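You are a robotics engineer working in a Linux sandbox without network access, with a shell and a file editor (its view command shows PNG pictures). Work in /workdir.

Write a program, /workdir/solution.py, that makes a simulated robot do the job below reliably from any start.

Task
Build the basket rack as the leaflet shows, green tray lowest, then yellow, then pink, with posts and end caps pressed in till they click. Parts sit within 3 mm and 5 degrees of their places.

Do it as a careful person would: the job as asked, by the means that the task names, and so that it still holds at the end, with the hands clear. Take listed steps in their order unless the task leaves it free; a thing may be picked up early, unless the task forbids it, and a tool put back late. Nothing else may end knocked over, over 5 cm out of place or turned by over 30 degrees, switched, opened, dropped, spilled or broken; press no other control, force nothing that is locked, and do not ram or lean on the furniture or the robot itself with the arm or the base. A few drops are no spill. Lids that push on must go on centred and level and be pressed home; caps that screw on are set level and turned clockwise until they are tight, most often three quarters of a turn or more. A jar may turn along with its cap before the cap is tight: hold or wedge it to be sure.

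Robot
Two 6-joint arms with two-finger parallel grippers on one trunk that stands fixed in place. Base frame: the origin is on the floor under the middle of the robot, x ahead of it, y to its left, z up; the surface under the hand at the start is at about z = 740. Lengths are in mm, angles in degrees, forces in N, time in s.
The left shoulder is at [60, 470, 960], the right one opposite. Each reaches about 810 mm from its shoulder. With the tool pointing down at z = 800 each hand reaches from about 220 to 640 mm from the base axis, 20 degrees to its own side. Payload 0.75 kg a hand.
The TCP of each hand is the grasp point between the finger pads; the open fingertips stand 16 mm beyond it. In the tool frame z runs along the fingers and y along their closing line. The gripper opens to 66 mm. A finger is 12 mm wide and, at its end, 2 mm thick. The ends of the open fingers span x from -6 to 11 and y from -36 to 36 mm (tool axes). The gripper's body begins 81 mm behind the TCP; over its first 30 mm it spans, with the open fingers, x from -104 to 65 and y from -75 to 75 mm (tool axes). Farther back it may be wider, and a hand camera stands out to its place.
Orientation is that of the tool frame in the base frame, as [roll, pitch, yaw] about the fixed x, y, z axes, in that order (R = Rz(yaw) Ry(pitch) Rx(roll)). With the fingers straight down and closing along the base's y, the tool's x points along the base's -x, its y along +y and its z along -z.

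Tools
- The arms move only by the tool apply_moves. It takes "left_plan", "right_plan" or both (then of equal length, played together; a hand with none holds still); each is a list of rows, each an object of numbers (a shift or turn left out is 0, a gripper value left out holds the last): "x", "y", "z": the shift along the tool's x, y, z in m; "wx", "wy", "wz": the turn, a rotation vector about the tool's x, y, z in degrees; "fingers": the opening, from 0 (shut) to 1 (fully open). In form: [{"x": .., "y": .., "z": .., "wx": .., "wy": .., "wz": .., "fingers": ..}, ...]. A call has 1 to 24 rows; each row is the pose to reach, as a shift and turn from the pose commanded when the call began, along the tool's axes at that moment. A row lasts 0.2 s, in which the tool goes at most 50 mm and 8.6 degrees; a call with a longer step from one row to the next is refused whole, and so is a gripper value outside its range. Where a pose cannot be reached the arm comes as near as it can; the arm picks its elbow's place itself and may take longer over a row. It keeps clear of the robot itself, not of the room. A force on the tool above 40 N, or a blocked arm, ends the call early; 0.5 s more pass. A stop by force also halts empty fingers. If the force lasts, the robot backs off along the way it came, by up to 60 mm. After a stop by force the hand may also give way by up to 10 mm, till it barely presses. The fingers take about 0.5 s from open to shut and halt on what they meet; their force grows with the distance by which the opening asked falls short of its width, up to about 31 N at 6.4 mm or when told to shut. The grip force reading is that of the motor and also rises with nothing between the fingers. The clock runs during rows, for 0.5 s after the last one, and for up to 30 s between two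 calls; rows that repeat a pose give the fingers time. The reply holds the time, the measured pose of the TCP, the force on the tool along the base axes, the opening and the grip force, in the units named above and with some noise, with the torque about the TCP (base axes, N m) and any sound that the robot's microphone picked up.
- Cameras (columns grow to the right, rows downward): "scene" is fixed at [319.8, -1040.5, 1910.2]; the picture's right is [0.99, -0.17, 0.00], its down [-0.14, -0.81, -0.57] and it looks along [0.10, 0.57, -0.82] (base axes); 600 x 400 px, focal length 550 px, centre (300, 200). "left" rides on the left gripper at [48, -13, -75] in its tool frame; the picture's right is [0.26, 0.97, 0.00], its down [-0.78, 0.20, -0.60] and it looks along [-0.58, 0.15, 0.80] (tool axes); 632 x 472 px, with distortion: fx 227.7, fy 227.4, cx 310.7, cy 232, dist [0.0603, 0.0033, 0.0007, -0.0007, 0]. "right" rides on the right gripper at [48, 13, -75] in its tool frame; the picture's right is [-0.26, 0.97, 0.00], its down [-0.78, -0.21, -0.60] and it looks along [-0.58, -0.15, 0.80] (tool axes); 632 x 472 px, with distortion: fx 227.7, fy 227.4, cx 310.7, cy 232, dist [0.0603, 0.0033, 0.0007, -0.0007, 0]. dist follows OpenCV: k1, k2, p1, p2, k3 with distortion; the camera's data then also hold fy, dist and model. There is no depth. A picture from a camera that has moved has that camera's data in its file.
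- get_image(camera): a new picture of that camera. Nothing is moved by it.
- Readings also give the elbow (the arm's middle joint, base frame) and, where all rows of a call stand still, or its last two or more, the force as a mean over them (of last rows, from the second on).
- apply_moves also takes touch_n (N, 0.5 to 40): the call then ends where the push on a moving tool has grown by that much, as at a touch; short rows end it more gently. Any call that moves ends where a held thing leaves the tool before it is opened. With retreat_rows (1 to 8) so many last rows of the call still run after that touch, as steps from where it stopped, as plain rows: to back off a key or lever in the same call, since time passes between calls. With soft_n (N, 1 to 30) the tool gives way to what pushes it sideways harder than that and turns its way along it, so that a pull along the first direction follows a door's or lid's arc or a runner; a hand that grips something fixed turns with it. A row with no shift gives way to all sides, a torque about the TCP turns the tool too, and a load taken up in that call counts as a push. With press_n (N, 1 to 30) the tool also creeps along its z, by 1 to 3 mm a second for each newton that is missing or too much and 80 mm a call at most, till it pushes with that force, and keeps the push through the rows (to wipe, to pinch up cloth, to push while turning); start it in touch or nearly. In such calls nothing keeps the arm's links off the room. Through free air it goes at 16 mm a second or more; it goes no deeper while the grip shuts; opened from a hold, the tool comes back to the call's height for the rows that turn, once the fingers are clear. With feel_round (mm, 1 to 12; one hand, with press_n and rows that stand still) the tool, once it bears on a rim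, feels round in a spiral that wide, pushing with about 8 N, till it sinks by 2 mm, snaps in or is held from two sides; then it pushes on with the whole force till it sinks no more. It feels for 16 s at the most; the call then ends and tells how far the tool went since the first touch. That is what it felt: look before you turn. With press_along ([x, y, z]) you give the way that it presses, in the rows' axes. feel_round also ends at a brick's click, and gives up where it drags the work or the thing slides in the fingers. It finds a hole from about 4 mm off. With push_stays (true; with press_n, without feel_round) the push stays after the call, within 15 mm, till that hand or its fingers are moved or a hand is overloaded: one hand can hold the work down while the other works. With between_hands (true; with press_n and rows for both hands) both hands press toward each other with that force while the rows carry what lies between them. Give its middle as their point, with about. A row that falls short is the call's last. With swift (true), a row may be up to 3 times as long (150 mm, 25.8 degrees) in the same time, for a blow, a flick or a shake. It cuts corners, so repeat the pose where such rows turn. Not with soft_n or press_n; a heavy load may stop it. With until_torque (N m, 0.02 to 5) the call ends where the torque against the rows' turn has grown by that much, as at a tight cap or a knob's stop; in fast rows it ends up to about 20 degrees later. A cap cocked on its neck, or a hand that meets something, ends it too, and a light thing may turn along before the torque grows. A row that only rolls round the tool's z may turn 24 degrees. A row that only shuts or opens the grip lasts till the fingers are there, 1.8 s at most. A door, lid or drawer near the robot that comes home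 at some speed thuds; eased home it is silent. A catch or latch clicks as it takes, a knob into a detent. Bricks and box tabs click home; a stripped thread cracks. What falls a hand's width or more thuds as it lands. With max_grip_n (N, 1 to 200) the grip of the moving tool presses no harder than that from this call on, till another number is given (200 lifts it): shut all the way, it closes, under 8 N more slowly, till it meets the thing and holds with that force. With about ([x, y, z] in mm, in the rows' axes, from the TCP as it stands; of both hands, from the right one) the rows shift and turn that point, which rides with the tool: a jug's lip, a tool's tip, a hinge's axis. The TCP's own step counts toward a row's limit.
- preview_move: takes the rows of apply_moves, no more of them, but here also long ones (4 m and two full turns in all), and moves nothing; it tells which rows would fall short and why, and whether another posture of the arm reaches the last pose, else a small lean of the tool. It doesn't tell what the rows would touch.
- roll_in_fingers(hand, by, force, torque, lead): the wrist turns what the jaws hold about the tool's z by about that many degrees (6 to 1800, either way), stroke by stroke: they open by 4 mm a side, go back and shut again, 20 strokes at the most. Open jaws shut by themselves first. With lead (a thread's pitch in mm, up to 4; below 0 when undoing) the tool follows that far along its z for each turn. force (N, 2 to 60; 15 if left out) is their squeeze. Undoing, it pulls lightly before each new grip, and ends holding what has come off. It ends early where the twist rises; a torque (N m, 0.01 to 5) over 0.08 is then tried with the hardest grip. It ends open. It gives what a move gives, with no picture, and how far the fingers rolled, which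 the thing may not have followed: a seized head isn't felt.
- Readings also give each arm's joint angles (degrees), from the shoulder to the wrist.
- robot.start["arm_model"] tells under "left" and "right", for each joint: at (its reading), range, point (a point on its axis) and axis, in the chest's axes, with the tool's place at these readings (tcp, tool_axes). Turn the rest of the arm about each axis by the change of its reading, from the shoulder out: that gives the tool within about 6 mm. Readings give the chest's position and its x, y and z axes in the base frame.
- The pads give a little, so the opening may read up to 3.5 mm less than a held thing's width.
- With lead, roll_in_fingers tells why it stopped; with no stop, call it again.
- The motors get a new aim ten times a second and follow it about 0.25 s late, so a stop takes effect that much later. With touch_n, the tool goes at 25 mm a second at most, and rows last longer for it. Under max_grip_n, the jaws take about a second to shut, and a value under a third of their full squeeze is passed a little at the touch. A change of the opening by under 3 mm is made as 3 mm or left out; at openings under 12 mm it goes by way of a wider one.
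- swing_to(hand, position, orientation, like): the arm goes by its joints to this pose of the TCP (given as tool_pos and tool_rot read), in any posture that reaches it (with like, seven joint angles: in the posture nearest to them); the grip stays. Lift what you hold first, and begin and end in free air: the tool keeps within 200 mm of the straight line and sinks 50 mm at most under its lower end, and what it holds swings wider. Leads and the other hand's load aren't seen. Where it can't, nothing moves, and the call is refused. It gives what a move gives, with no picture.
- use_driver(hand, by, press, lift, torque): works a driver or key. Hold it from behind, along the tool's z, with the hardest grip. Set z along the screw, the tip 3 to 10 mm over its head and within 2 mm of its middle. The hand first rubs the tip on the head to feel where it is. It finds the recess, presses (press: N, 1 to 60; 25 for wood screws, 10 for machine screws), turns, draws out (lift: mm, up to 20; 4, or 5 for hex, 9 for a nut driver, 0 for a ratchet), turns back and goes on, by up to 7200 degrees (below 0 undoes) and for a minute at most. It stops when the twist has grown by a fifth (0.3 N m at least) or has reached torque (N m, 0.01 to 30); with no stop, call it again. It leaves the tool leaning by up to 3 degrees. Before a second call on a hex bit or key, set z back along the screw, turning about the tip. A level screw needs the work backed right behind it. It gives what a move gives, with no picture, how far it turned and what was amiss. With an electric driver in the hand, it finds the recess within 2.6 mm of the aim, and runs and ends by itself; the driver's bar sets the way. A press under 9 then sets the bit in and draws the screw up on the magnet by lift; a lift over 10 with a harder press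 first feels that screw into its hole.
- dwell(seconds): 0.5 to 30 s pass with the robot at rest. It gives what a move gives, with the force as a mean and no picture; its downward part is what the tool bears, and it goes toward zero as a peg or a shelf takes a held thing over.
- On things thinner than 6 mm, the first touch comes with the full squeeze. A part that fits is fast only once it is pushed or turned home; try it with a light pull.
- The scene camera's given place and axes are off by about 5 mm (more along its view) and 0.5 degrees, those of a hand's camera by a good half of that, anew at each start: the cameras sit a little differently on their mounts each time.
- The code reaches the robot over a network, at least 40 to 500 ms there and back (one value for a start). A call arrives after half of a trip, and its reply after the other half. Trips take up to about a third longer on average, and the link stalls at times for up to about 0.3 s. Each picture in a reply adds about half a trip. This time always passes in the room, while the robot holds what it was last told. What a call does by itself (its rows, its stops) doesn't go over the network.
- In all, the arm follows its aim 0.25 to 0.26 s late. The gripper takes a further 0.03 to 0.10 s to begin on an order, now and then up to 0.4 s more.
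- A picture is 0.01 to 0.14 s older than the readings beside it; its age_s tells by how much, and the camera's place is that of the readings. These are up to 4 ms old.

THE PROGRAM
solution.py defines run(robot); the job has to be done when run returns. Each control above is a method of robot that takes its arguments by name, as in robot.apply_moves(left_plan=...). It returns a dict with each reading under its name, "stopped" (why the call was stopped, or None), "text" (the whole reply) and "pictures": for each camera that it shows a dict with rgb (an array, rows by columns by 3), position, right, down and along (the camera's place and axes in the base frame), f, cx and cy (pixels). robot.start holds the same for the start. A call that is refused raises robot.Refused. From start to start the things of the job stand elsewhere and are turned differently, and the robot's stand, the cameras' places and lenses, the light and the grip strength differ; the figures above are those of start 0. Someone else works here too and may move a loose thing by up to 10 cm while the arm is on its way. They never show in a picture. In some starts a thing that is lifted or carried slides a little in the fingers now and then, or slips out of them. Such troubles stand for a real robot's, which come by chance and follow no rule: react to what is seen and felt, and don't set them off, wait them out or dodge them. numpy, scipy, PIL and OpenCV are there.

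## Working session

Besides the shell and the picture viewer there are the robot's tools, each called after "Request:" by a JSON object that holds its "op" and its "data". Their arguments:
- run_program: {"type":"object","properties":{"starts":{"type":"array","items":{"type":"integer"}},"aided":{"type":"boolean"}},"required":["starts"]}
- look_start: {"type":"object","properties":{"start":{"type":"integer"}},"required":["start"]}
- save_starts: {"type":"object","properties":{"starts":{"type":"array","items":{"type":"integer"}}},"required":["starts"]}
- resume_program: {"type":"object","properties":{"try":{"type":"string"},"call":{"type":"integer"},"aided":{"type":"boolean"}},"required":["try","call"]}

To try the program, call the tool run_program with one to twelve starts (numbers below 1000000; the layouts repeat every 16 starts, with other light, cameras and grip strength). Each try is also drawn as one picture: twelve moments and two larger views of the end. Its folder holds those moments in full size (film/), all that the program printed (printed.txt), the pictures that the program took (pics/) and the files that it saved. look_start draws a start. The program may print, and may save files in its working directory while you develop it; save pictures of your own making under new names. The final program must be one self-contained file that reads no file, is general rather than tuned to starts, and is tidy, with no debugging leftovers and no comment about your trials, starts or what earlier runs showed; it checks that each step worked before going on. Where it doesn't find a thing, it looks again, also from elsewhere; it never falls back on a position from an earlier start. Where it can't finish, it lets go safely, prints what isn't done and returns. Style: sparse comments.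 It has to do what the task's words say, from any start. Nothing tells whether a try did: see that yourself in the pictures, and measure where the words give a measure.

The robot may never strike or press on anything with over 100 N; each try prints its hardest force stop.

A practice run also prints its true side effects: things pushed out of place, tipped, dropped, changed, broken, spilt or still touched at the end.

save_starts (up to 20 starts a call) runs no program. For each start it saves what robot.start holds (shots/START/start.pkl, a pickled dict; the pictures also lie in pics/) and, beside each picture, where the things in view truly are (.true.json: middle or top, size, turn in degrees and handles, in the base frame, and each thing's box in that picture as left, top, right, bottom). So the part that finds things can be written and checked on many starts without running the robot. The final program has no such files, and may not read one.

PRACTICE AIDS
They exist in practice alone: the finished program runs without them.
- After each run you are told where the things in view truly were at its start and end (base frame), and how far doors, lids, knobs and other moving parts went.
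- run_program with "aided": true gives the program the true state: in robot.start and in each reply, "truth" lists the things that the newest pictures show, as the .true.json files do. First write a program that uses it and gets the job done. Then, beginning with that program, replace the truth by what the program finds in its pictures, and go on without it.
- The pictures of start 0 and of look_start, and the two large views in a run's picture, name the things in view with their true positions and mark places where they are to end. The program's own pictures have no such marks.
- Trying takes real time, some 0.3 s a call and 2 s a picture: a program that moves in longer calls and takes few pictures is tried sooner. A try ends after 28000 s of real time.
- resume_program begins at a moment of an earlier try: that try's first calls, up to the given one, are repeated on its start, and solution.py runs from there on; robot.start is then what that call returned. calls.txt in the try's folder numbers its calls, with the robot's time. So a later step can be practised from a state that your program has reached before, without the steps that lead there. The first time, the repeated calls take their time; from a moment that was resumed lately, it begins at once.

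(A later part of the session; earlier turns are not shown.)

```bash
cd /workdir && cat dev/job.py
```

```text
TOUR={'right':[(420,-620,950,0,-22,0),(420,-470,950,10,-22,0),(500,-400,930,-25,-8,0),(410,-310,940,0,-22,0),(390,-170,930,20,-18,0),(490,-230,930,45,0,0),
               (530,-170,930,5,28,0),(540,-270,930,85,30,0),(560,-200,930,45,40,150),(530,-40,930,50,40,150),(480,0,930,55,20,0)],
      'left':[(410,260,950,0,-22,0),(380,120,930,-15,-18,0),(490,190,930,15,-3,0),(540,250,930,-85,30,0),(490,30,930,-45,15,0),
              (560,160,930,-45,40,-150),(470,-60,920,-55,38,-150),(420,0,920,-45,18,0)]}
RING=([(0,0),(0,8.85),(.02,8.85),(.02,0)],); FEET=SOCKETS*[1,1,0]
def angle(A,B): return np.linalg.norm(to_rv(A@B.T))
class Job(World):
    def __init__(s,robot):
        s.bot=Bot(robot); super().__init__([s.bot.arm['right'],s.bot.arm['left']])
        s.busy=s.arms[0]; s.held=None; s.parked=set(); s.focus=None
    def other(s,arm): return s.arms[arm is s.arms[0]]
    def arm_solids(s,arm):
        p,R=arm.pose(); F=forearm(arm.h,arm.q)
        return [rod(p-R[:,2]*90,R[:,2],80,220),slab(p,R,[-20,0,-105],[90,25,35]),rod(F.mean(0),unit(F[-1]-F[0]),45,360)]
    def load(s,arm):
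        if s.held and arm is s.busy: return skin_of(s.held.kind,s.held.o,s.held.a)
    def travel(s,arm,q,w=None):
        way=route(arm,s.room(extra=s.arm_solids(s.other(arm))),arm.q,q,max(w or 0,arm.width),s.load(arm))
        if not way: raise Fault('no clear way')
        s.parked.discard(arm); arm.follow(way,w and min(1,w/66),False)
    def park(s,arm):
        if arm not in s.parked:
            s.travel(arm,ik(arm.h,[300,SH[arm.h][1]*1.1,1050],DOWN)); s.parked.add(arm)
    def go(s,arm,q,w=None):
        s.park(s.other(arm))
        if not s.held: s.busy=arm
        s.travel(arm,q,w)

    def survey(s):
        views=[]
        for arm in s.arms:
            own=[]
            for pose in TOUR[arm.h]:
                s.go(arm,ik(arm.h,np.array(pose[:3],float),toolR(*pose[3:]))); own.append(arm.look())
            arm.wood=wood_tone(own); views+=own
            for v in own: v.kinds=kinds(v,arm.wood)
        trays=np.array([rough_tray(views,c)[1] for c in COLOURS])
        for sure,margin in ((40,4),(8,1.5)):
            seen=[(v,k,find_grid(v,COLOURS[k],*flat(t),sure)) for v in views for k,t in enumerate(trays) if np.hypot(*(v.p[:2]-t[:2]))<420]
            seen=[(v,k,g['R'].T@(v.p-g['p']),g['R'].T@v.R) for v,k,g in seen if g and g['n']>45 and g['margin']>margin]
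            trays,misfit=s.bot.calibrate(seen,trays)
            for v in views: s.bot.arm[v.hand].place(v)
        note('cal',len(misfit),np.sort(misfit)[-4:],trays.ravel())
        s.trays={c:flat(t) for c,t in zip(COLOURS,trays)}; s.edges,s.leaflet,s.holders=furniture(views)
        s.update_parts(views)
    def update_parts(s,views,centre=None):
        near,right,left=s.edges; free=(MAPX>near)&(MAPY>right)&(MAPY<left)&(MAPX<900); cells=np.stack([MAPX,MAPY],-1)
        if s.leaflet is not None: u,w=local(s.leaflet,MAPX,MAPY); free&=(u<-10)|(abs(w)>300)
        if centre is not None: free&=np.hypot(MAPX-centre[0],MAPY-centre[1])<170
        free&=cv2.erode((top_map(views,TABLE+11,['white'])[1]>.15).astype(np.uint8),np.ones((15,15),np.uint8))>0
        for t in s.trays.values(): free&=rect_gap(plan_of(*t),cells,(128,76))>0
        found=find_parts(views,free); cell=lambda p:tuple(np.clip((p.c[:2]-cells[0,0])//2,0,np.array(free.shape)-1).astype(int))
        s.loose=found+[p for p in s.loose if not free[cell(p)] and all(np.linalg.norm(p.c-f.c)>15 for f in found)]
        note('parts',sum(p.kind=='post' for p in s.loose),sum(p.kind=='cap' for p in s.loose))
    def vantages(s,arm,c,far=(220,),leans=(0,15,30),room=None):
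        """Postures from which the arm's camera has a clear view of a point, past the fingers and their load, with their costs."""
        room=room or s.room(); home=bearing(c-SH[arm.h]); load=s.load(arm); out=[]
        for turn in (0,-25,25,-50,50):
            for lean in leans:
                for side in (0,) if load is None else (-.55,.55):
                    for dist in far:
                        R=toolR(home+turn,lean); d=R@unit([-.1,side,1]); q=arm.solve(c-d*dist-R@MOUNT[arm.h][0],R)
                        if q is None or (room.posture(arm,q,66 if load is None else 21,load)<[15,TABLE+105]).any(): continue
                        if room.gap(c-d*np.arange(60,dist,15)[:,None])>3: out.append((strain(q)+abs(turn)/100+abs(q[5])/150,q))
        return sorted(out,key=lambda t:t[0])
    def look(s,arm):
        v=arm.look()
        if s.held and arm is s.busy: s.check_held(arm,v); p,R=v.tool; mask_out(v,outline(s.held.shape,p+R@s.held.o,R@s.held.a,v.p)[0])
        return v
    def look_round(s,c,n=3):
        """Pictures of a place from a few well-spread points."""
        arms=[s.busy] if s.held else s.arms; views=[]; c=np.array(c,float)
        options=[(cost+(arm is not s.busy),arm,q) for arm in arms for cost,q in s.vantages(arm,c,(220,300))]
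        while options and len(views)<n:
            crowd=lambda arm,q:sum(3*ramp(np.linalg.norm(fk(arm.h,q)[0]-v.tool[0]),140,0) for v in views)
            _,arm,q=options.pop(int(np.argmin([cost+crowd(arm,q) for cost,arm,q in options])))
            s.go(arm,q,None if s.held else 66); views.append(s.look(arm))
        return views
    def see_tray(s,v,colour,pose=None,sure=8,pivot=(0,0,0)):
        p,R=pose or s.trays[colour]; g=find_grid(v,colour,p,R,sure,pivot)
        if not g: note('  grid',colour,None); return None
        shift=np.linalg.norm(g['p']-p+(g['R']-R)@pivot); note('  grid',colour[0],g['n'],round(g['margin']),round(g['cost']),round(shift,1))
        if g['cost']<40 and (g['n']>45 and g['margin']>5 or g['n']>24 and shift<5 and g['margin']>1): return g['p'],g['R']
    def update_trays(s,views):
        """Brings the trays in view up to date, and names them."""
        seen=[]
        for n,colour in list(enumerate(COLOURS))[s.top:]:
            p,R=s.trays[colour]; z=TABLE+TIER*s.top*(n==s.top); score,t=rough_tray(views,colour,z)
            if score<.25: continue
            old=bearing(R[:,0]); t[2]=old+(t[2]-old+90)%180-90
            fits=[find_grid(v,colour,*flat(t,z),30) for v in views]; fits=[g for g in fits if g and g['n']>45 and g['margin']>5 and g['cost']<40]
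            if fits: g=max(fits,key=lambda g:g['n']); s.place_tray(colour,g['p'],g['R']); seen.append(colour)
        return seen
    def rescan(s,c):
        views=s.look_round(c); note('rescan',np.array(c),len(views))
        if views: s.update_trays(views); s.update_parts(views,c)
    def search_table(s):
        near,right,left=s.edges
        for x in (near+110,near+330):
            for y in np.linspace(right+130,left-130,5):
                s.rescan([x,y,TABLE])
                if not s.missing(): return
    def missing(s):
        return 12-len(s.seated)-len(s.loose)-bool(s.held)>0

    def recheck(s,part,views):
        fit=part.refit(views,(3,3,1.5),3,(12,8,5,3,2))
        if part.kind=='post' and abs(part.a[2])<.7:
            back=fit.turned().refit(views,(3,3,1.5),3,(4,3,2))
            if back.good>fit.good+.04: fit=back
        note('  part',fit.c-part.c,round(fit.good,2),'turned'*bool(fit.a@part.a<0))
        if min(fit.good,fit.refit(views[-1:],(1,1,1),1,(3,2)).good+.1)<.4: raise Fault('the part is not where it was')
        same=fit.a@part.a>.97; part.o,part.a=fit.o,fit.a
        return same
    def take(s,arm,part,g):
        s.focus=part.c; s.go(arm,g['q'],g['w']); views=[arm.look()]
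        if not s.recheck(part,views): return False
        p,R=grip_pose(part,g); arm.line(way_in(g,p,R)[1],R); views.append(arm.look())
        if not s.recheck(part,views): return False
        for other in s.loose:
            if other is not part and np.linalg.norm(other.c-part.c)<90:
                fit=other.refit(views,(2,2,1),2)
                if fit.good>.45: other.o,other.a=fit.o,fit.a
        found=try_grip(arm,s.room([part]),part,g,g['variants'])
        if not found: return False
        g=found[1]; p,R=grip_pose(part,g); pre=way_in(g,p,R)[1]
        arm.servo(p+(pre-p)*.45,R,n=2,fingers=g['w']/66); e=arm.servo(p,R,step=6)
        if np.linalg.norm(e)>4.5: raise Fault('the fingers did not reach the part')
        arm.grip(0); note('  grip',e,arm.width,round(g['gap'],1))
        if not 16<arm.width<24: raise Fault('the grip missed')
        s.held=held_as(part,g); s.loose.remove(part)
        arm.line(arm.pose()[0]+UP*45,R,step=10,free=False)
        return True
    def check_held(s,arm,v,wide=False):
        h=s.held; cams=[(v,*arm.eye())]; pivot=-h.o@h.a
        if arm.width<14: raise Fault('the part has left the fingers')
        fit=lambda o,a:fit_round(h.shape,o,a,cams,(2,.7,2),3,pivot,keep=in_sight(-1e9),bias=.15)
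        best=fit(h.o,h.a)
        if best['good']<.6 or h.kind=='post' and best['ends']<.5:
            side=np.cross(h.a,[0,1,0]); c=h.o+pivot*h.a; note('  held poor',round(best['good'],2),round(best['ends'],2))
            starts=[(c+h.a*d+side*e-rv([0,t,0])@h.a*pivot,rv([0,t,0])@h.a) for d in (0,-5,5,-11,11) for e in (0,-4,4) for t in (0,-10,10)]
            best=max([best]+[fit(*t) for t in starts],key=lambda f:f['good']+.5*f['ends'])
        note('  held',best['o']-h.o,round(np.degrees(np.linalg.norm(best['a']-h.a)),1),round(best['good'],2),round(best['ends'],2))
        if best['good']>.3: h.o,h.a=best['o'],best['a']
    def find_socket(s,v,H):
        f=fit_round(RING,H,UP,[(v,v.p,v.R)],(2,2,.4),.01,reach=(6,4,3,2),keep=in_sight()); note('  ring',f['o']-H,round(f['good'],2),f['n'])
        if f['good']>.4 and f['n']>12: return f['o']
    def press(s,arm,most,sink):
        """Pushes straight down, harder and harder, till a snap is heard."""
        q0=arm.qc; per_newton=np.degrees(-jac(arm.h,arm.q)[2]/STIFF); p0=arm.pose()[0]; snaps=s.bot.snaps
        try:
            for force in range(4,most+1,4):
                arm.send([q0+per_newton*force]*2)
                if s.bot.snaps>snaps or np.linalg.norm(arm.pose()[0]-p0)>sink: break
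            note('  press',force,arm.pose()[0]-p0,arm.force); arm.send([q0+per_newton*force/2,q0,q0])
        except Fault: pass
        return s.bot.snaps>snaps
    def seat(s,arm,sockets):
        colour=COLOURS[s.top]; plan=s.plan_socket(arm,s.held,sockets,s.room())[1]
        if not plan: return s.lay(arm,s.other(arm))
        centre=s.trays[colour][0]+UP*GRID_Z; s.focus=centre
        options=s.vantages(arm,centre,(200,250),(0,15,30,42))
        if options:
            s.go(arm,min(options,key=lambda t:t[0]+np.abs(t[1]-plan[2]).sum()/100)[1]); v=s.look(arm); pose=s.see_tray(v,colour)
            if not pose: raise Fault('the rack is not where it was')
            s.place_tray(colour,*pose); plan=s.plan_socket(arm,s.held,sockets,s.room())[1]
            if not plan: return s.lay(arm,s.other(arm))
        k,R0,q=plan; H=s.socket(k); held=s.held; s.go(arm,q); snaps=s.bot.snaps
        def aim(dz,off=0):
            R=rv(np.degrees(np.cross(R0@held.a,UP)))@R0; return H+UP*dz+off-R@held.o,R
        def error(): p,R=arm.pose(); return p+R@held.o-H
        def measure():
            nonlocal H
            v=s.look(arm); pose=s.see_tray(v,colour)
            if pose: s.place_tray(colour,*pose)
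            ring=s.find_socket(v,s.socket(k))
            if not pose and ring is None: raise Fault('the socket is not where it was')
            H=s.socket(k) if ring is None else ring
        arm.line(*aim(30)); arm.line(*aim(13),step=8); measure()
        for off in ((0,0,0),(0,0,0),(1.2,0,0),(-1.2,0,0),(0,1.2,0),(0,-1.2,0)):
            arm.line(*aim(5,off),step=6); measure(); arm.servo(*aim(4,off),tol=np.array([.9,.9,2]),n=3)
            e=error(); arm.path([aim(dz,off) for dz in (1,-.5,-1.5,-2.5,-5.5)],step=1.5,free=False); note('  in',e,error(),arm.force)
            if error()[2]<-2.8: break
            arm.line(*aim(6),step=4,free=False)
        else: raise Fault('the part does not enter the socket')
        s.press(arm,GRIP_PRESS,5); p,R=arm.pose(); s.held=None; arm.grip(32); s.standing=k,Part(held.kind,H-UP*6,UP)
        s.seated.add((s.top,k)); arm.line(p-R[:,2]*38+UP*8,R,step=10,free=False)
        if s.bot.snaps==snaps: s.press_home(arm,k,H,R)
    def press_home(s,arm,k,H,R):
        """Presses a part that stands in its socket on its top, with shut fingers."""
        snaps=s.bot.snaps
        for attempt in range(3):
            part=Part(s.kind,H-UP*6,UP); v=arm.look()
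            f=fit_round(part.shape,part.o,UP,[(v,v.p,v.R)],(.7,.7,1.5),3,keep=in_sight(H[2]+1)); note('  stands',f['o']-H,np.degrees(f['a'][:2]),round(f['good'],2))
            if f['good']<.3: s.seated.discard((s.top,k)); raise Fault('the part has left its socket')
            corner=TIPS[(TIPS@R[2]).argmin()]; top=f['o']+f['a']*part.long; depth=5 if part.kind=='post' else 0
            p=top+unit(R[:,2]*[1,1,0])*depth*.5-R@corner; back=arm.pose()[0]
            arm.line(np.r_[back[:2],p[2]+12],R,fingers=0); arm.servo(p+UP*8,R,tol=1,n=3); arm.servo(p+UP*2,R,n=2,step=4); arm.line(p-UP*(depth+1.5),R,step=2,free=False)
            note('  touch',arm.pose()[0]-p,arm.force); s.press(arm,36,8); arm.line(p+UP*14,R,step=6,free=False); arm.line(np.r_[back[:2],p[2]+14],R,fingers=.5); arm.line(back,R)
            if s.bot.snaps>snaps: return
    def fetch(s,arm,part,g,k):
        if s.take(arm,part,g): s.seat(arm,[k])
    def relay(s,arm,part,g,taker):
        if s.take(arm,part,g): s.lay(arm,taker)
    def lay(s,arm,taker):
        s.look(arm); plan=s.plan_lay(arm,s.held,taker)[1] or s.plan_lay(arm,s.held,arm)[1]
        if not plan: raise Fault('no place to lay the part')
        p,R,part=plan; s.focus=part.c; s.go(arm,arm.solve(p+UP*60,R)); s.look(arm)
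        R=rv(np.degrees(np.cross(R@s.held.a,part.a)))@R; p=part.o-R@s.held.o; p[2]=max(p[2]+.3,TABLE+1.5-(jaws(21)@R[2]).min())
        arm.line(p+UP*10,R); arm.servo(p,R,step=4,n=2); s.held=None; s.loose.append(part); arm.grip(32); arm.line(p+UP*60,R,step=10)
        s.recheck(part,[arm.look()])

    def take_tray(s,colour,arm,grip,goal):
        stacking=goal[0][2]>TABLE+50; eye=None
        if stacking:
            eye=s.watch(arm,colour,grip,goal); turn=Rz(180*(goal[1][:,0]@s.trays[COLOURS[s.top]][1][:,0]<0)); p,R=s.trays[COLOURS[s.top]]
            goal=flat(plan_of(p,R@turn),p[2]+TIER+32)
        s.focus=s.trays[colour][0]; way,R=rim_way(grip,s.trays[colour]); s.busy=arm
        (s.travel if stacking else s.go)(arm,arm.solve(way[3],R),grip.w)
        for k in (2,1):
            pose=s.see_tray(arm.look(),colour)
            if not pose: raise Fault('the tray is not where it was')
            moved=np.linalg.norm(pose[0]-s.trays[colour][0])>8; s.place_tray(colour,*pose)
            if moved: return
            way,R=rim_way(grip,pose); arm.servo(way[k],R,tol=1.5,n=2)
        e=arm.servo(way[0],R,tol=1,step=7,n=3); arm.grip(0); note('  rim',e,arm.width,arm.force)
        if not 3<arm.width<15: raise Fault('the grip missed the rim')
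        start=s.trays[colour]; s.carried=colour,grip,arm.bias
        if not grip.drag:
            arm.gain=.6; arm.line(way[0]+UP*30,R,step=6); s.check_carried(arm,colour,grip)
            start=flat(plan_of(*start),start[0][2]+30)
        s.haul_to(arm,colour,grip,start,goal if stacking or grip.drag else (goal[0]+UP*20,goal[1]))
        if stacking: s.lower_on_posts(arm,eye,colour,grip,turn)
        elif not grip.drag:
            s.check_carried(arm,colour,grip); arm.line(*grip.tool(goal[0]+UP*8,goal[1]),step=6); arm.line(*grip.tool(*goal),step=4,free=False)
        s.let_go(arm)
        pose=s.see_tray((eye or arm).look(),colour,sure=15)
        if not pose: raise Fault('the tray is not where it was put')
        s.place_tray(colour,*pose); note('  put',pose[0],to_rpy(pose[1]))
        if stacking:
            e=s.leg_errors(pose,turn); note('  legs',e.ravel())
            if np.abs(e).max()<2.5: s.top+=1
    def let_go(s,arm):
        colour,grip,arm.bias=s.carried; s.place_tray(colour,*grip.tray(*arm.pose())); s.focus=s.trays[colour][0]; s.carried=None
        arm.grip(grip.w); p,R=arm.pose(); arm.line(p-R[:,2]*48,R,step=8); arm.line(p-R[:,2]*48+UP*35,R)
    def haul_to(s,arm,colour,grip,start,goal):
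        cost,Q=haul(arm,s.room([colour],extra=s.arm_solids(s.other(arm))),grip,start,goal); note('  haul',round(cost,1))
        if Q is None: raise Fault('no clear way for the tray')
        arm.follow([arm.exact(*arm.nominal(q),q,2) for q in Q[1:]],free=not grip.drag)
    def check_carried(s,arm,colour,grip):
        v=arm.look(); p,R=grip.tray(*v.tool); c=p+R@grip.pivot
        for droop in (0,8,16):
            Rd=R@rv([0,-droop*np.sign(grip.pivot[0]),0]); pose=s.see_tray(v,colour,(c-Rd@grip.pivot,Rd),4,grip.pivot)
            if pose: break
        else: raise Fault('the tray is not in the hand')
        p,R=v.tool; note('  carried',to_rv(grip.R.T@R.T@pose[1])); grip.p,grip.R=R.T@(pose[0]-p),R.T@pose[1]
    def watch(s,arm,colour,grip,goal):
        """Sets the other hand where its camera sees the rack's top and the tray that is to come."""
        eye=s.other(arm); top=COLOURS[s.top]; s.focus=s.trays[top][0]
        Q=haul(arm,s.room([colour]),grip,s.trays[colour],goal)[1]; passing=[]
        for q in Q[::3]+Q[-1:]:
            p,R=fkx(arm.h,q,arm.x); passing+=[slab(*grip.tray(p,R),[0,0,22],[140,88,22],-15),rod(p-R[:,2]*90,R[:,2],90,220)]
        room=s.room(extra=passing); c=goal[0]-UP*75
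        options=[(cost,q) for cost,q in s.vantages(eye,c,(300,340,380),(42,50)) if room.posture(eye,q,66)[0]>=15]
        if not options: raise Fault('no place to watch from')
        s.go(eye,options[0][1],66); pose=s.see_tray(eye.look(),top)
        if not pose: raise Fault('the rack is not where it was')
        s.place_tray(top,*pose)
        return eye
    def leg_errors(s,pose,turn):
        p,R=s.trays[COLOURS[s.top]]
        return pose[0]+FEET@pose[1].T-p-(FEET+UP*TIER)@(R@turn).T
    def lower_on_posts(s,arm,eye,colour,grip,turn):
        """The far legs go in first: the grip lets that end ride on the posts under the tray's own weight till it drops in."""
        top=COLOURS[s.top]; end=-np.sign(grip.pivot[0]); far=FEET[:,0]*end>0
        def measure(hanging):
            v=eye.look(); p,R=arm.pose(); pose=s.see_tray(v,colour,grip.tray(p,R)); below=s.see_tray(v,top)
            if not pose: raise Fault('the tray is not in the hand')
            if below: s.place_tray(top,*below)
            if hanging: grip.p,grip.R=R.T@(pose[0]-p),R.T@pose[1]
            e=s.leg_errors(pose,turn); note('  legs',e[~far].mean(0),e[far].mean(0),'roll',round(e[0,2]-e[1,2],1),arm.force); return e
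        def aim(near,away,off=(0,0,0)):
            p,R=s.trays[top]
            return grip.tool(p+R[:,2]*(TIER+(near+away)/2)+off,R@turn@Ry(end*np.degrees((near-away)/252)))
        def stir(near,away,r): return [aim(near,away,Rz(t)[:,0]*r) for t in range(0,720,60)]+[aim(near,away)]
        measure(True)
        for attempt in range(5):
            arm.line(*aim(24,20),step=6); measure(True); arm.servo(*aim(20,15),n=3,step=6); measure(True)
            arm.line(*aim(16,1),step=2,free=False)
            for r in (0,1.5,2.5):
                if r: arm.path(stir(16,1,r),step=3,free=False)
                if measure(False)[far,2].max()<7: break
            else: continue
            arm.path([aim(z,0) for z in (12,10,9,8,0)],step=2,free=False)
            for r in (0,1.2,2):
                if r: arm.path([aim(10,0)]+stir(9,0,r)+[aim(0,0)],step=3,free=False)
                if measure(False)[:,2].max()<5: return
        raise Fault('the legs do not enter the posts')

    def recover(s):
        arm=s.busy
        if s.held and arm.width<14: s.held=None
        if s.carried: s.let_go(arm)
        else:
            if not s.held: arm.grip(max(arm.width,30))
            p,R=arm.pose()
            for step in (UP*45,UP*30-R[:,2]*25,-R[:,2]*30):
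                if arm.solve(p+step,R) is not None: arm.line(p+step,R,step=10); break
        if s.focus is not None: s.rescan(s.focus)
    def build(s):
        s.carried=None; s.survey(); troubled=False
        for _ in range(60):
            checkpoint(s)
            try:
                if troubled: troubled=False; s.recover()
                if len(s.seated)==12: break
                if s.held: s.seat(s.busy,s.vacant()) if s.held.kind==s.kind else s.lay(s.busy,s.busy); continue
                if s.missing(): s.search_table()
                move=s.next_move()
                if not move: break
                describe(move); getattr(s,move[0])(*move[1:])
            except Fault as fault: note('FAULT',fault); troubled=True; faults(s)
        for arm in s.arms: s.park(arm)
GRIP_PRESS=28
```

```bash
cd /workdir && cat dev/base.py dev/kin.py dev/core.py dev/dbg.py
```

```text
import numpy as np, cv2, pickle, time
from scipy.spatial.transform import Rotation as Rot

def rpy(a): return Rot.from_euler('xyz', a, degrees=True).as_matrix()
def to_rpy(R): return Rot.from_matrix(R).as_euler('xyz', degrees=True)
def rv(v): return Rot.from_rotvec(np.asarray(v,float), degrees=True).as_matrix()
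def to_rv(R): return Rot.from_matrix(R).as_rotvec(degrees=True)
def unit(v): v=np.asarray(v,float); return v/np.linalg.norm(v)
DOWN=np.diag([-1.,1,-1])
def toolR(az, lean=0, roll=0):
    return rv([0,0,az])@rv([0,-lean,0])@DOWN@rv([0,0,roll])


SH={'left':np.array([60.,470,960]),'right':np.array([60.,-470,960])}
SG={'left':np.array([-1.,1,1,-1,1,-1]),'right':np.ones(6)}
L1,A1,L2,L3=np.hypot(300,60),np.degrees(np.arctan2(60,300)),300.,200.
LO=np.array([-175,-104,2,-175,-105,-175.]); HI=np.array([175,70,178,175,126,175.])
def Rz(a):
    c,s=np.cos(np.radians(a)),np.sin(np.radians(a)); return np.array([[c,-s,0],[s,c,0],[0,0,1]])
def Ry(a):
    c,s=np.cos(np.radians(a)),np.sin(np.radians(a)); return np.array([[c,0,s],[0,1,0],[-s,0,c]])
def joints(r,h):
    q=np.array(r[h+'_joint angles'],float)[[0,1,3,4,5,6]]; return q*SG[h]
def fk(h,q):
    A=Rz(q[0]); e=SH[h]+A@Ry(q[1]+A1)[:,2]*L1; B=A@Ry(q[1]+q[2]); w=e+B[:,2]*L2
    R=B@Rz(q[3])@Ry(q[4])@Rz(q[5]); return w+R[:,2]*L3,R
def ik(h,p,R,near=None):
    w=np.asarray(p,float)-R[:,2]*L3-SH[h]; d=np.linalg.norm(w)
    if d>L1+L2-1e-6: return None
    a=np.degrees(np.arctan2(w[1],w[0])); th=np.degrees(np.arctan2(np.hypot(w[0],w[1]),w[2]))
    al=np.degrees(np.arccos((L1**2+d*d-L2**2)/(2*L1*d))); be=np.degrees(np.arccos((L2**2+d*d-L1**2)/(2*L2*d)))
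    s=th-al-A1; e=th+be-s
    M=(Rz(a)@Ry(s+e)).T@R
    p5=np.degrees(np.arccos(np.clip(M[2,2],-1,1))); r4=np.degrees(np.arctan2(M[1,2],M[0,2])); r6=np.degrees(np.arctan2(M[2,1],-M[2,0]))
    wrap=lambda x:(x+180)%360-180
    S=[np.array([a,s,e,r4,p5,r6]),np.array([a,s,e,wrap(r4+180),-p5,wrap(r6+180)])]
    if near is None: return S[0]
    return min(S,key=lambda q:np.abs(q-near).sum())
def like(h,q):
    q=q*SG[h]; return [float(x) for x in [q[0],q[1],0,q[2],q[3],q[4],q[5]]]
CAMP={'left':np.array([48.,-13,-75]),'right':np.array([48.,13,-75])}
def cam_of(p): return np.array(p['position'],float),np.column_stack([p['right'],p['down'],p['along']])
def jac(h,q):
    A=Rz(q[0]); e=SH[h]+A@Ry(q[1]+A1)[:,2]*L1; B=A@Ry(q[1]+q[2]); w=e+B[:,2]*L2; C=B@Rz(q[3]); R=C@Ry(q[4])@Rz(q[5]); p=w+R[:,2]*L3
    ax=np.array([[0,0,1.],A[:,1],A[:,1],B[:,2],C[:,1],R[:,2]]); o=np.array([SH[h],SH[h],e,w,w,w])
    return np.vstack([np.cross(ax,p-o).T/1000,ax.T])

MOUNT={'right':(np.array([48.,13,-74]),rv([-25.68,-33.37,100.8])),'left':(np.array([48.2,-12.8,-74.6]),rv([-31.16,-23.98,72.47]))}
PRIOR=np.array([1.5,.7,.7,3,3,2, 2.5,2.5,2.5, .3,.3,.3, 6,6,3, .3,.3, 1.5,1, .1,.1])
STIFF=np.array([210,210,220,60,70,40.]); UP=np.array([0,0,1.]); TABLE=740.; REACH=596
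class Fault(Exception): pass
def grav(q):
    s,c=np.sin(np.radians([q[1]+A1,q[1]+q[2],q[3],q[4]])),np.cos(np.radians([q[1]+A1,q[1]+q[2],q[3],q[4]]))
    t=.63*(s[1]*c[3]+c[1]*c[2]*s[3]); e=3.76*s[1]+t
    return np.array([0,6.47*s[0]+e,e,-.63*s[1]*s[2]*s[3],.63*(s[1]*c[2]*c[3]+c[1]*s[3]),0])
def fkx(h,q,x):
    g=grav(q); q=q+x[:6]; q[1:3]+=x[19:21]*(g[1:3]-[8,3.5])
    A=rv([x[15],x[16],0])@Rz(q[0]); e=SH[h]+x[12:15]+A@Ry(q[1]+A1)[:,2]*(L1+x[17]); B=A@Ry(q[1]+q[2]); w=e+B[:,2]*(L2+x[18])
    R=B@Rz(q[3])@Ry(q[4])@Rz(q[5]); return w+R[:,2]*L3,R
def within(q,m=3): return bool((q>LO+m).all() and (q<HI-m).all())
def strain(q):
    """Cost of a posture that is near the end of the reach, a straight wrist or a joint's end."""
    span=np.sqrt(L1**2+L2**2+2*L1*L2*np.cos(np.radians(q[2]-A1))); up=lambda x,a,b:min(1,max(0,(x-a)/(b-a)))
    return 3*up(span,555,596)**2+3*up(q[4],38,11)**2+up(abs(q[3]),80,170)+up(abs(q[5]),120,170)+up(q[2],120,155)
PLAY=np.array([.07,.07,.15,.2,.2,.25])
def joint_step(h,q,dp,dR,damping=1e-5):
    A=jac(h,q)*np.array([1,1,1,.2,.2,.2])[:,None]
    return np.linalg.solve(A.T@A+damping*np.eye(6),A.T@np.r_[np.degrees(dp/1000),.2*to_rv(dR)])
class Arm:
    def __init__(s,bot,h):
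        s.b=bot; s.h=h; s.x=np.zeros(len(PRIOR)); s.wood=None; s.bias=np.zeros(6); s.gain=.3; s.qc=s.q-s.sag(s.q)[0]
    @property
    def q(s):
        """The joints' readings, refined by the finer reading of the tool's pose."""
        r=s.b.last; q=joints(r,s.h); p,R=fk(s.h,q)
        return q+joint_step(s.h,q,r[s.h+'_tool_pos']-p,rpy(r[s.h+'_tool_rot'])@R.T,1e-3)
    @property
    def force(s): return np.array(s.b.last[s.h+'_force'])
    @property
    def width(s): return s.b.last[s.h+'_gripper_width']
    def correct(s,p,R,q,x=None):
        p0,R0=fk(s.h,q); p1,R1=fkx(s.h,q,s.x if x is None else x); return p+p1-p0,R1@R0.T@R
    def pose(s): return fkx(s.h,s.q,s.x)
    def eye(s,x=None):
        x=s.x if x is None else x; CP,CR=MOUNT[s.h]; return CP+x[6:9],rv(x[9:12])@CR
    def place(s,v,x=None):
        CP,CR=MOUNT[s.h]; Rt=v.R0@CR.T; p,R=s.correct(v.p0-Rt@CP,Rt,v.q,x); pc,Rc=s.eye(x)
        v.tool=p,R; v.p,v.R=p+R@pc,R@Rc
    def look(s):
        v=View(s.b.call('get_image',camera=s.h)['pictures'][s.h]); v.p0,v.R0,v.q,v.hand,v.width=v.p,v.R,s.q,s.h,s.width
        s.place(v); s.b.views.append(v)
        if s.wood is not None: v.kinds=kinds(v,s.wood)
        return v
    def sag(s,q):
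        g=grav(q); return g*[0,.16,.135,.8,.6,0],np.array([.2,.098*abs(g[1])+.02,.42,.22,.04,.33])
    def solve(s,p,R):
        """Joint readings for a true pose, to about 2 mm, or None where the arm works badly."""
        p=p-s.x[12:15]; w=p-R[:,2]*L3-SH[s.h]
        if not 200**2<w@w<REACH**2: return None
        q=ik(s.h,p,R)-s.x[:6]
        if within(q,6) and q[2]<155 and min(q[4],q[4]+s.x[4])>11 and q[4]<(100 if abs(q[5])>110 else 118): return q
    def trace(s,poses,step=15):
        """Joint readings along straight lines through the poses."""
        Q=[s.solve(*poses[0])]
        for (p0,R0),(p1,R1) in zip(poses,poses[1:]):
            w=to_rv(R0.T@R1); n=int(max(np.linalg.norm(p1-p0)/step,np.linalg.norm(w)*3/step))+1
            for i in range(1,n+1):
                q=s.solve(p0+(p1-p0)*i/n,R0@rv(w*i/n))
                if q is None or Q[-1] is None or np.abs(q-Q[-1]).max()>25: return None
                Q.append(q)
        return Q
    def exact(s,p,R,q,n=4):
        for _ in range(n):
            p1,R1=fkx(s.h,q,s.x); q=q+joint_step(s.h,q,p-p1,R@R1.T)
        return q
    def send(s,qs,fingers=None,**kw):
        h=s.h; fine=[]; q0=s.qc
        for q in qs:
            step=np.abs([jac(h,q0+(q-q0)*t)@(q-q0) for t in (0,.25,.5,.75,1)]).reshape(5,2,3)
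            n=int(max(np.abs(q-q0).max()/10,*np.linalg.norm(step,axis=2).max(0)/[2.3,7.5]))+1
            fine+=[q0+(q-q0)*(i+1)/n for i in range(n)]; q0=q
        if not all(within(q,0) for q in fine): raise Fault('a joint would pass its end')
        for k in range(0,len(fine),24):
            p0,R0=fk(h,s.qc); rows=[]
            for q in fine[k:k+24]:
                p,R=fk(h,q); row=dict(zip(('x','y','z','wx','wy','wz'),map(float,np.r_[R0.T@(p-p0)/1000,to_rv(R0.T@R)])))
                if fingers is not None: row['fingers']=float(fingers)
                rows.append(row)
            r=s.b.call('apply_moves',**{h+'_plan':rows},**kw); s.qc=q
            if r['stopped'] or 'out of reach' in r['text']:
                s.resync(); raise Fault(r['stopped'] or 'out of reach')
        return r
    def resync(s):
        s.qc=s.q
        try: s.swing(s.q)
        except Fault: pass
    def swing(s,q):
        qc=q-s.sag(q)[0]; p,R=fk(s.h,qc)
        r=s.b.call('swing_to',hand=s.h,position=p.tolist(),orientation=to_rpy(R).tolist(),like=like(s.h,qc)); s.qc=qc
        if r['stopped']: s.qc=s.q; raise Fault(r['stopped'])
    def follow(s,Q,fingers=None,free=True):
        """Takes the joints along Q, making up for their sag and friction; in free air it learns from what is left."""
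        anchor=s.q; aims=[]
        for q in Q:
            anchor=np.clip(anchor,q-PLAY,q+PLAY); sag,friction=s.sag(q); aims.append(q-sag-s.bias+friction*(q-anchor)/PLAY)
        s.send(aims+aims[-1:],fingers)
        if free: s.bias=np.clip(s.bias+s.gain*np.clip(s.q-Q[-1],-.7,.7),-1,1); s.gain=max(.2,s.gain/(1+s.gain))
    def path(s,poses,step=15,fingers=None,free=True):
        q=s.q; Q=[]
        for (p0,R0),(p1,R1) in zip([s.pose()]+poses,poses):
            w=to_rv(R0.T@R1); n=int(max(np.linalg.norm(p1-p0)/step,np.linalg.norm(w)/min(5,step/4)))+1
            for i in range(1,n+1):
                goal=p0+(p1-p0)*i/n; before,q=q,s.exact(goal,R0@rv(w*i/n),q); Q.append(q)
                if np.linalg.norm(fkx(s.h,q,s.x)[0]-goal)>1 or np.abs(q-before).max()>40: raise Fault('the way is out of reach')
        s.follow(Q,fingers,free)
    def line(s,p,R=None,step=15,fingers=None,free=True): s.path([(p,s.pose()[1] if R is None else R)],step,fingers,free)
    def nominal(s,q): p,R=fk(s.h,q+s.x[:6]); return p+s.x[12:15],R
    def servo(s,p,R,tol=1.2,n=4,step=15,fingers=None):
        for i in range(n):
            s.line(p,R,step,fingers); e=s.pose()[0]-p
            if (np.abs(e)<tol).all(): break
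        return e
    def grip(s,mm): s.follow([s.q]*2,min(1,mm/66),False)
class Bot:
    def __init__(s,robot):
        s.r=robot; s.last=robot.start; s.log=[]; s.views=[]; s.snaps=0
        s.arm={h:Arm(s,h) for h in ('left','right')}
    def call(s,name,**kw):
        try: r=getattr(s.r,name)(**kw)
        except s.r.Refused as why: raise Fault(f'refused: {why}')
        if 'left_tool_pos' in r:
            s.last=r
            for l in r['text'].split('\n'):
                if not l.startswith(('left','right','chest','time_s','stops so')): note('  TEXT',l[:110])
                if l.startswith('heard'): s.snaps+=l.count('snap')
        if 'truth' in r: s.truth=r['truth']
        s.log.append((name,kw,{k:v for k,v in r.items() if k!='pictures'})); return r
    def scene(s):
        v=View(s.call('get_image',camera='scene')['pictures']['scene']); v.hand=None; s.views.append(v); return v
    def save(s):
        D=[{k:(cv2.imencode('.png',x)[1] if k=='rgb' else x) for k,x in v.__dict__.items() if k not in ('hue','tint','kinds','open')} for v in s.views]
        pickle.dump((s.log,D,{h:a.x for h,a in s.arm.items()}),open('log.pkl','wb'))
    def calibrate(s,obs,trays):
        """obs: (view, tray number, camera place and axes in that tray's frame)."""
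        n=len(PRIOR); arms=list(s.arm.values()); x=np.r_[arms[0].x,arms[1].x,np.ravel(trays)]; w=np.ones(len(obs))
        def misfit(x):
            for v in {id(o[0]):o[0] for o in obs}.values():
                i=arms.index(s.arm[v.hand]); arms[i].place(v,x[i*n:i*n+n])
            E=[]
            for v,k,pc,Rc in obs:
                t=x[2*n+3*k:][:3]; T=Rz(t[2]); E.append(np.r_[v.p-T@pc-[t[0],t[1],TABLE],4*to_rv(v.R@(T@Rc).T)])
            return np.array(E)
        P=np.diag(np.r_[.3/PRIOR,.3/PRIOR,np.full(3*len(trays),1e-3)]); x0=np.r_[np.zeros(2*n),np.ravel(trays)]
        for scale in (40,10,3,1.2):
            E=misfit(x); J=np.stack([(misfit(x+.01*e)-E)/.01 for e in np.eye(len(x))],-1); dx=0*x
            for _ in range(6):
                w=1/(1+(np.linalg.norm(E+J@dx,axis=1)/scale)**2)
                A=np.vstack([(J*w[:,None,None]).reshape(-1,len(x)),P]); dx=-np.linalg.lstsq(A,np.r_[(E*w[:,None]).ravel(),P@(x-x0)],rcond=None)[0]
            x=x+dx
        arms[0].x,arms[1].x=x[:n],x[n:2*n]
        return x[2*n:].reshape(-1,3),np.linalg.norm(misfit(x),axis=1)

import base64
LOG=[]; BOT=[None]; STATES=[]; NF=[0]; VERB=0; MAXF=6; STOP=None
def note(*a):
    np.set_printoptions(precision=1,suppress=True,linewidth=250)
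    b=BOT[0]; l=' '.join(str(x) for x in a); l=' '.join(l.split()).replace('[ ','[').replace(' ]',']')
    LOG.append(f"{len(b.log) if b else 0}/{len(b.views) if b else 0} {l}")
    if VERB or l.startswith(('FAULT','END')): print(LOG[-1])
def describe(m):
    if m[0]=='take_tray': note('== tray',m[1],m[2].h,'drag'*m[3].drag,m[3].pivot,m[4][0])
    else: note('==',m[0],m[1].h,m[2].kind,m[2].c,m[2].a,{k:m[3][k] for k in ('lean','flip','along','deep','w','aside')},m[4] if m[0]=='fetch' else m[4].h)
def state(s):
    P=lambda p:p and (p.kind,p.o,p.a)
    return dict(calls=len(s.bot.log),trays=dict(s.trays),loose=[P(p) for p in s.loose],held=P(s.held),seated=set(s.seated),top=s.top,holders=s.holders,leaflet=s.leaflet,edges=s.edges,site=s.site,
                busy=s.busy.h,parked=[a.h for a in s.parked],arms={a.h:(a.x,a.wood,a.qc) for a in s.arms},bias={a.h:a.bias for a in s.arms},focus=s.focus)
class Done(Exception): pass
def checkpoint(s):
    STATES.append(state(s))
    if STOP and STOP(s,len(STATES)): raise Done()
def faults(s):
    NF[0]+=1
    if NF[0]>=MAXF: raise Done()
def restore(s,d):
    for k in ('trays','seated','top','holders','leaflet','edges','site','focus'): setattr(s,k,d[k])
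    s.loose=[Part(*p) for p in d['loose']]; s.held=d['held'] and Part(*d['held']); s.busy=s.bot.arm[d['busy']]; s.parked={s.bot.arm[h] for h in d['parked']}
    for a in s.arms: a.x,a.wood,a.qc=d['arms'][a.h]; a.bias=d.get('bias',{}).get(a.h,a.bias)
    s.bot.log=[None]*d['calls']
STATE=None; MOVES=[]
_follow=Arm.follow
def follow(s,Q,fingers=None,free=True):
    p0=s.pose()[0]; q0=s.q; c0=s.qc.copy(); b=s.bias.copy(); _follow(s,Q,fingers,free)
    MOVES.append(dict(h=s.h,call=len(s.b.log),free=free,bias=b,p0=p0,p=fkx(s.h,Q[-1],s.x)[0],p1=s.pose()[0],q0=q0,c0=c0,q1=s.q,c1=s.qc.copy(),qt=Q[-1]))
Arm.follow=follow
def run(robot):
    job=Job(robot); BOT[0]=job.bot
    if STATE: job.survey=lambda:restore(job,pickle.loads(base64.b64decode(STATE)))
    try: job.build()
    except Done: pass
    finally:
        note('END seated',len(job.seated),'top',job.top,'faults',NF[0],'t',job.bot.last['time_s'],'cpu',round(time.process_time()))
        open('notes.txt','w').write('\n'.join(LOG)+'\n'); pickle.dump(STATES,open('states.pkl','wb')); pickle.dump(MOVES,open('moves.pkl','wb')); job.bot.save()
```

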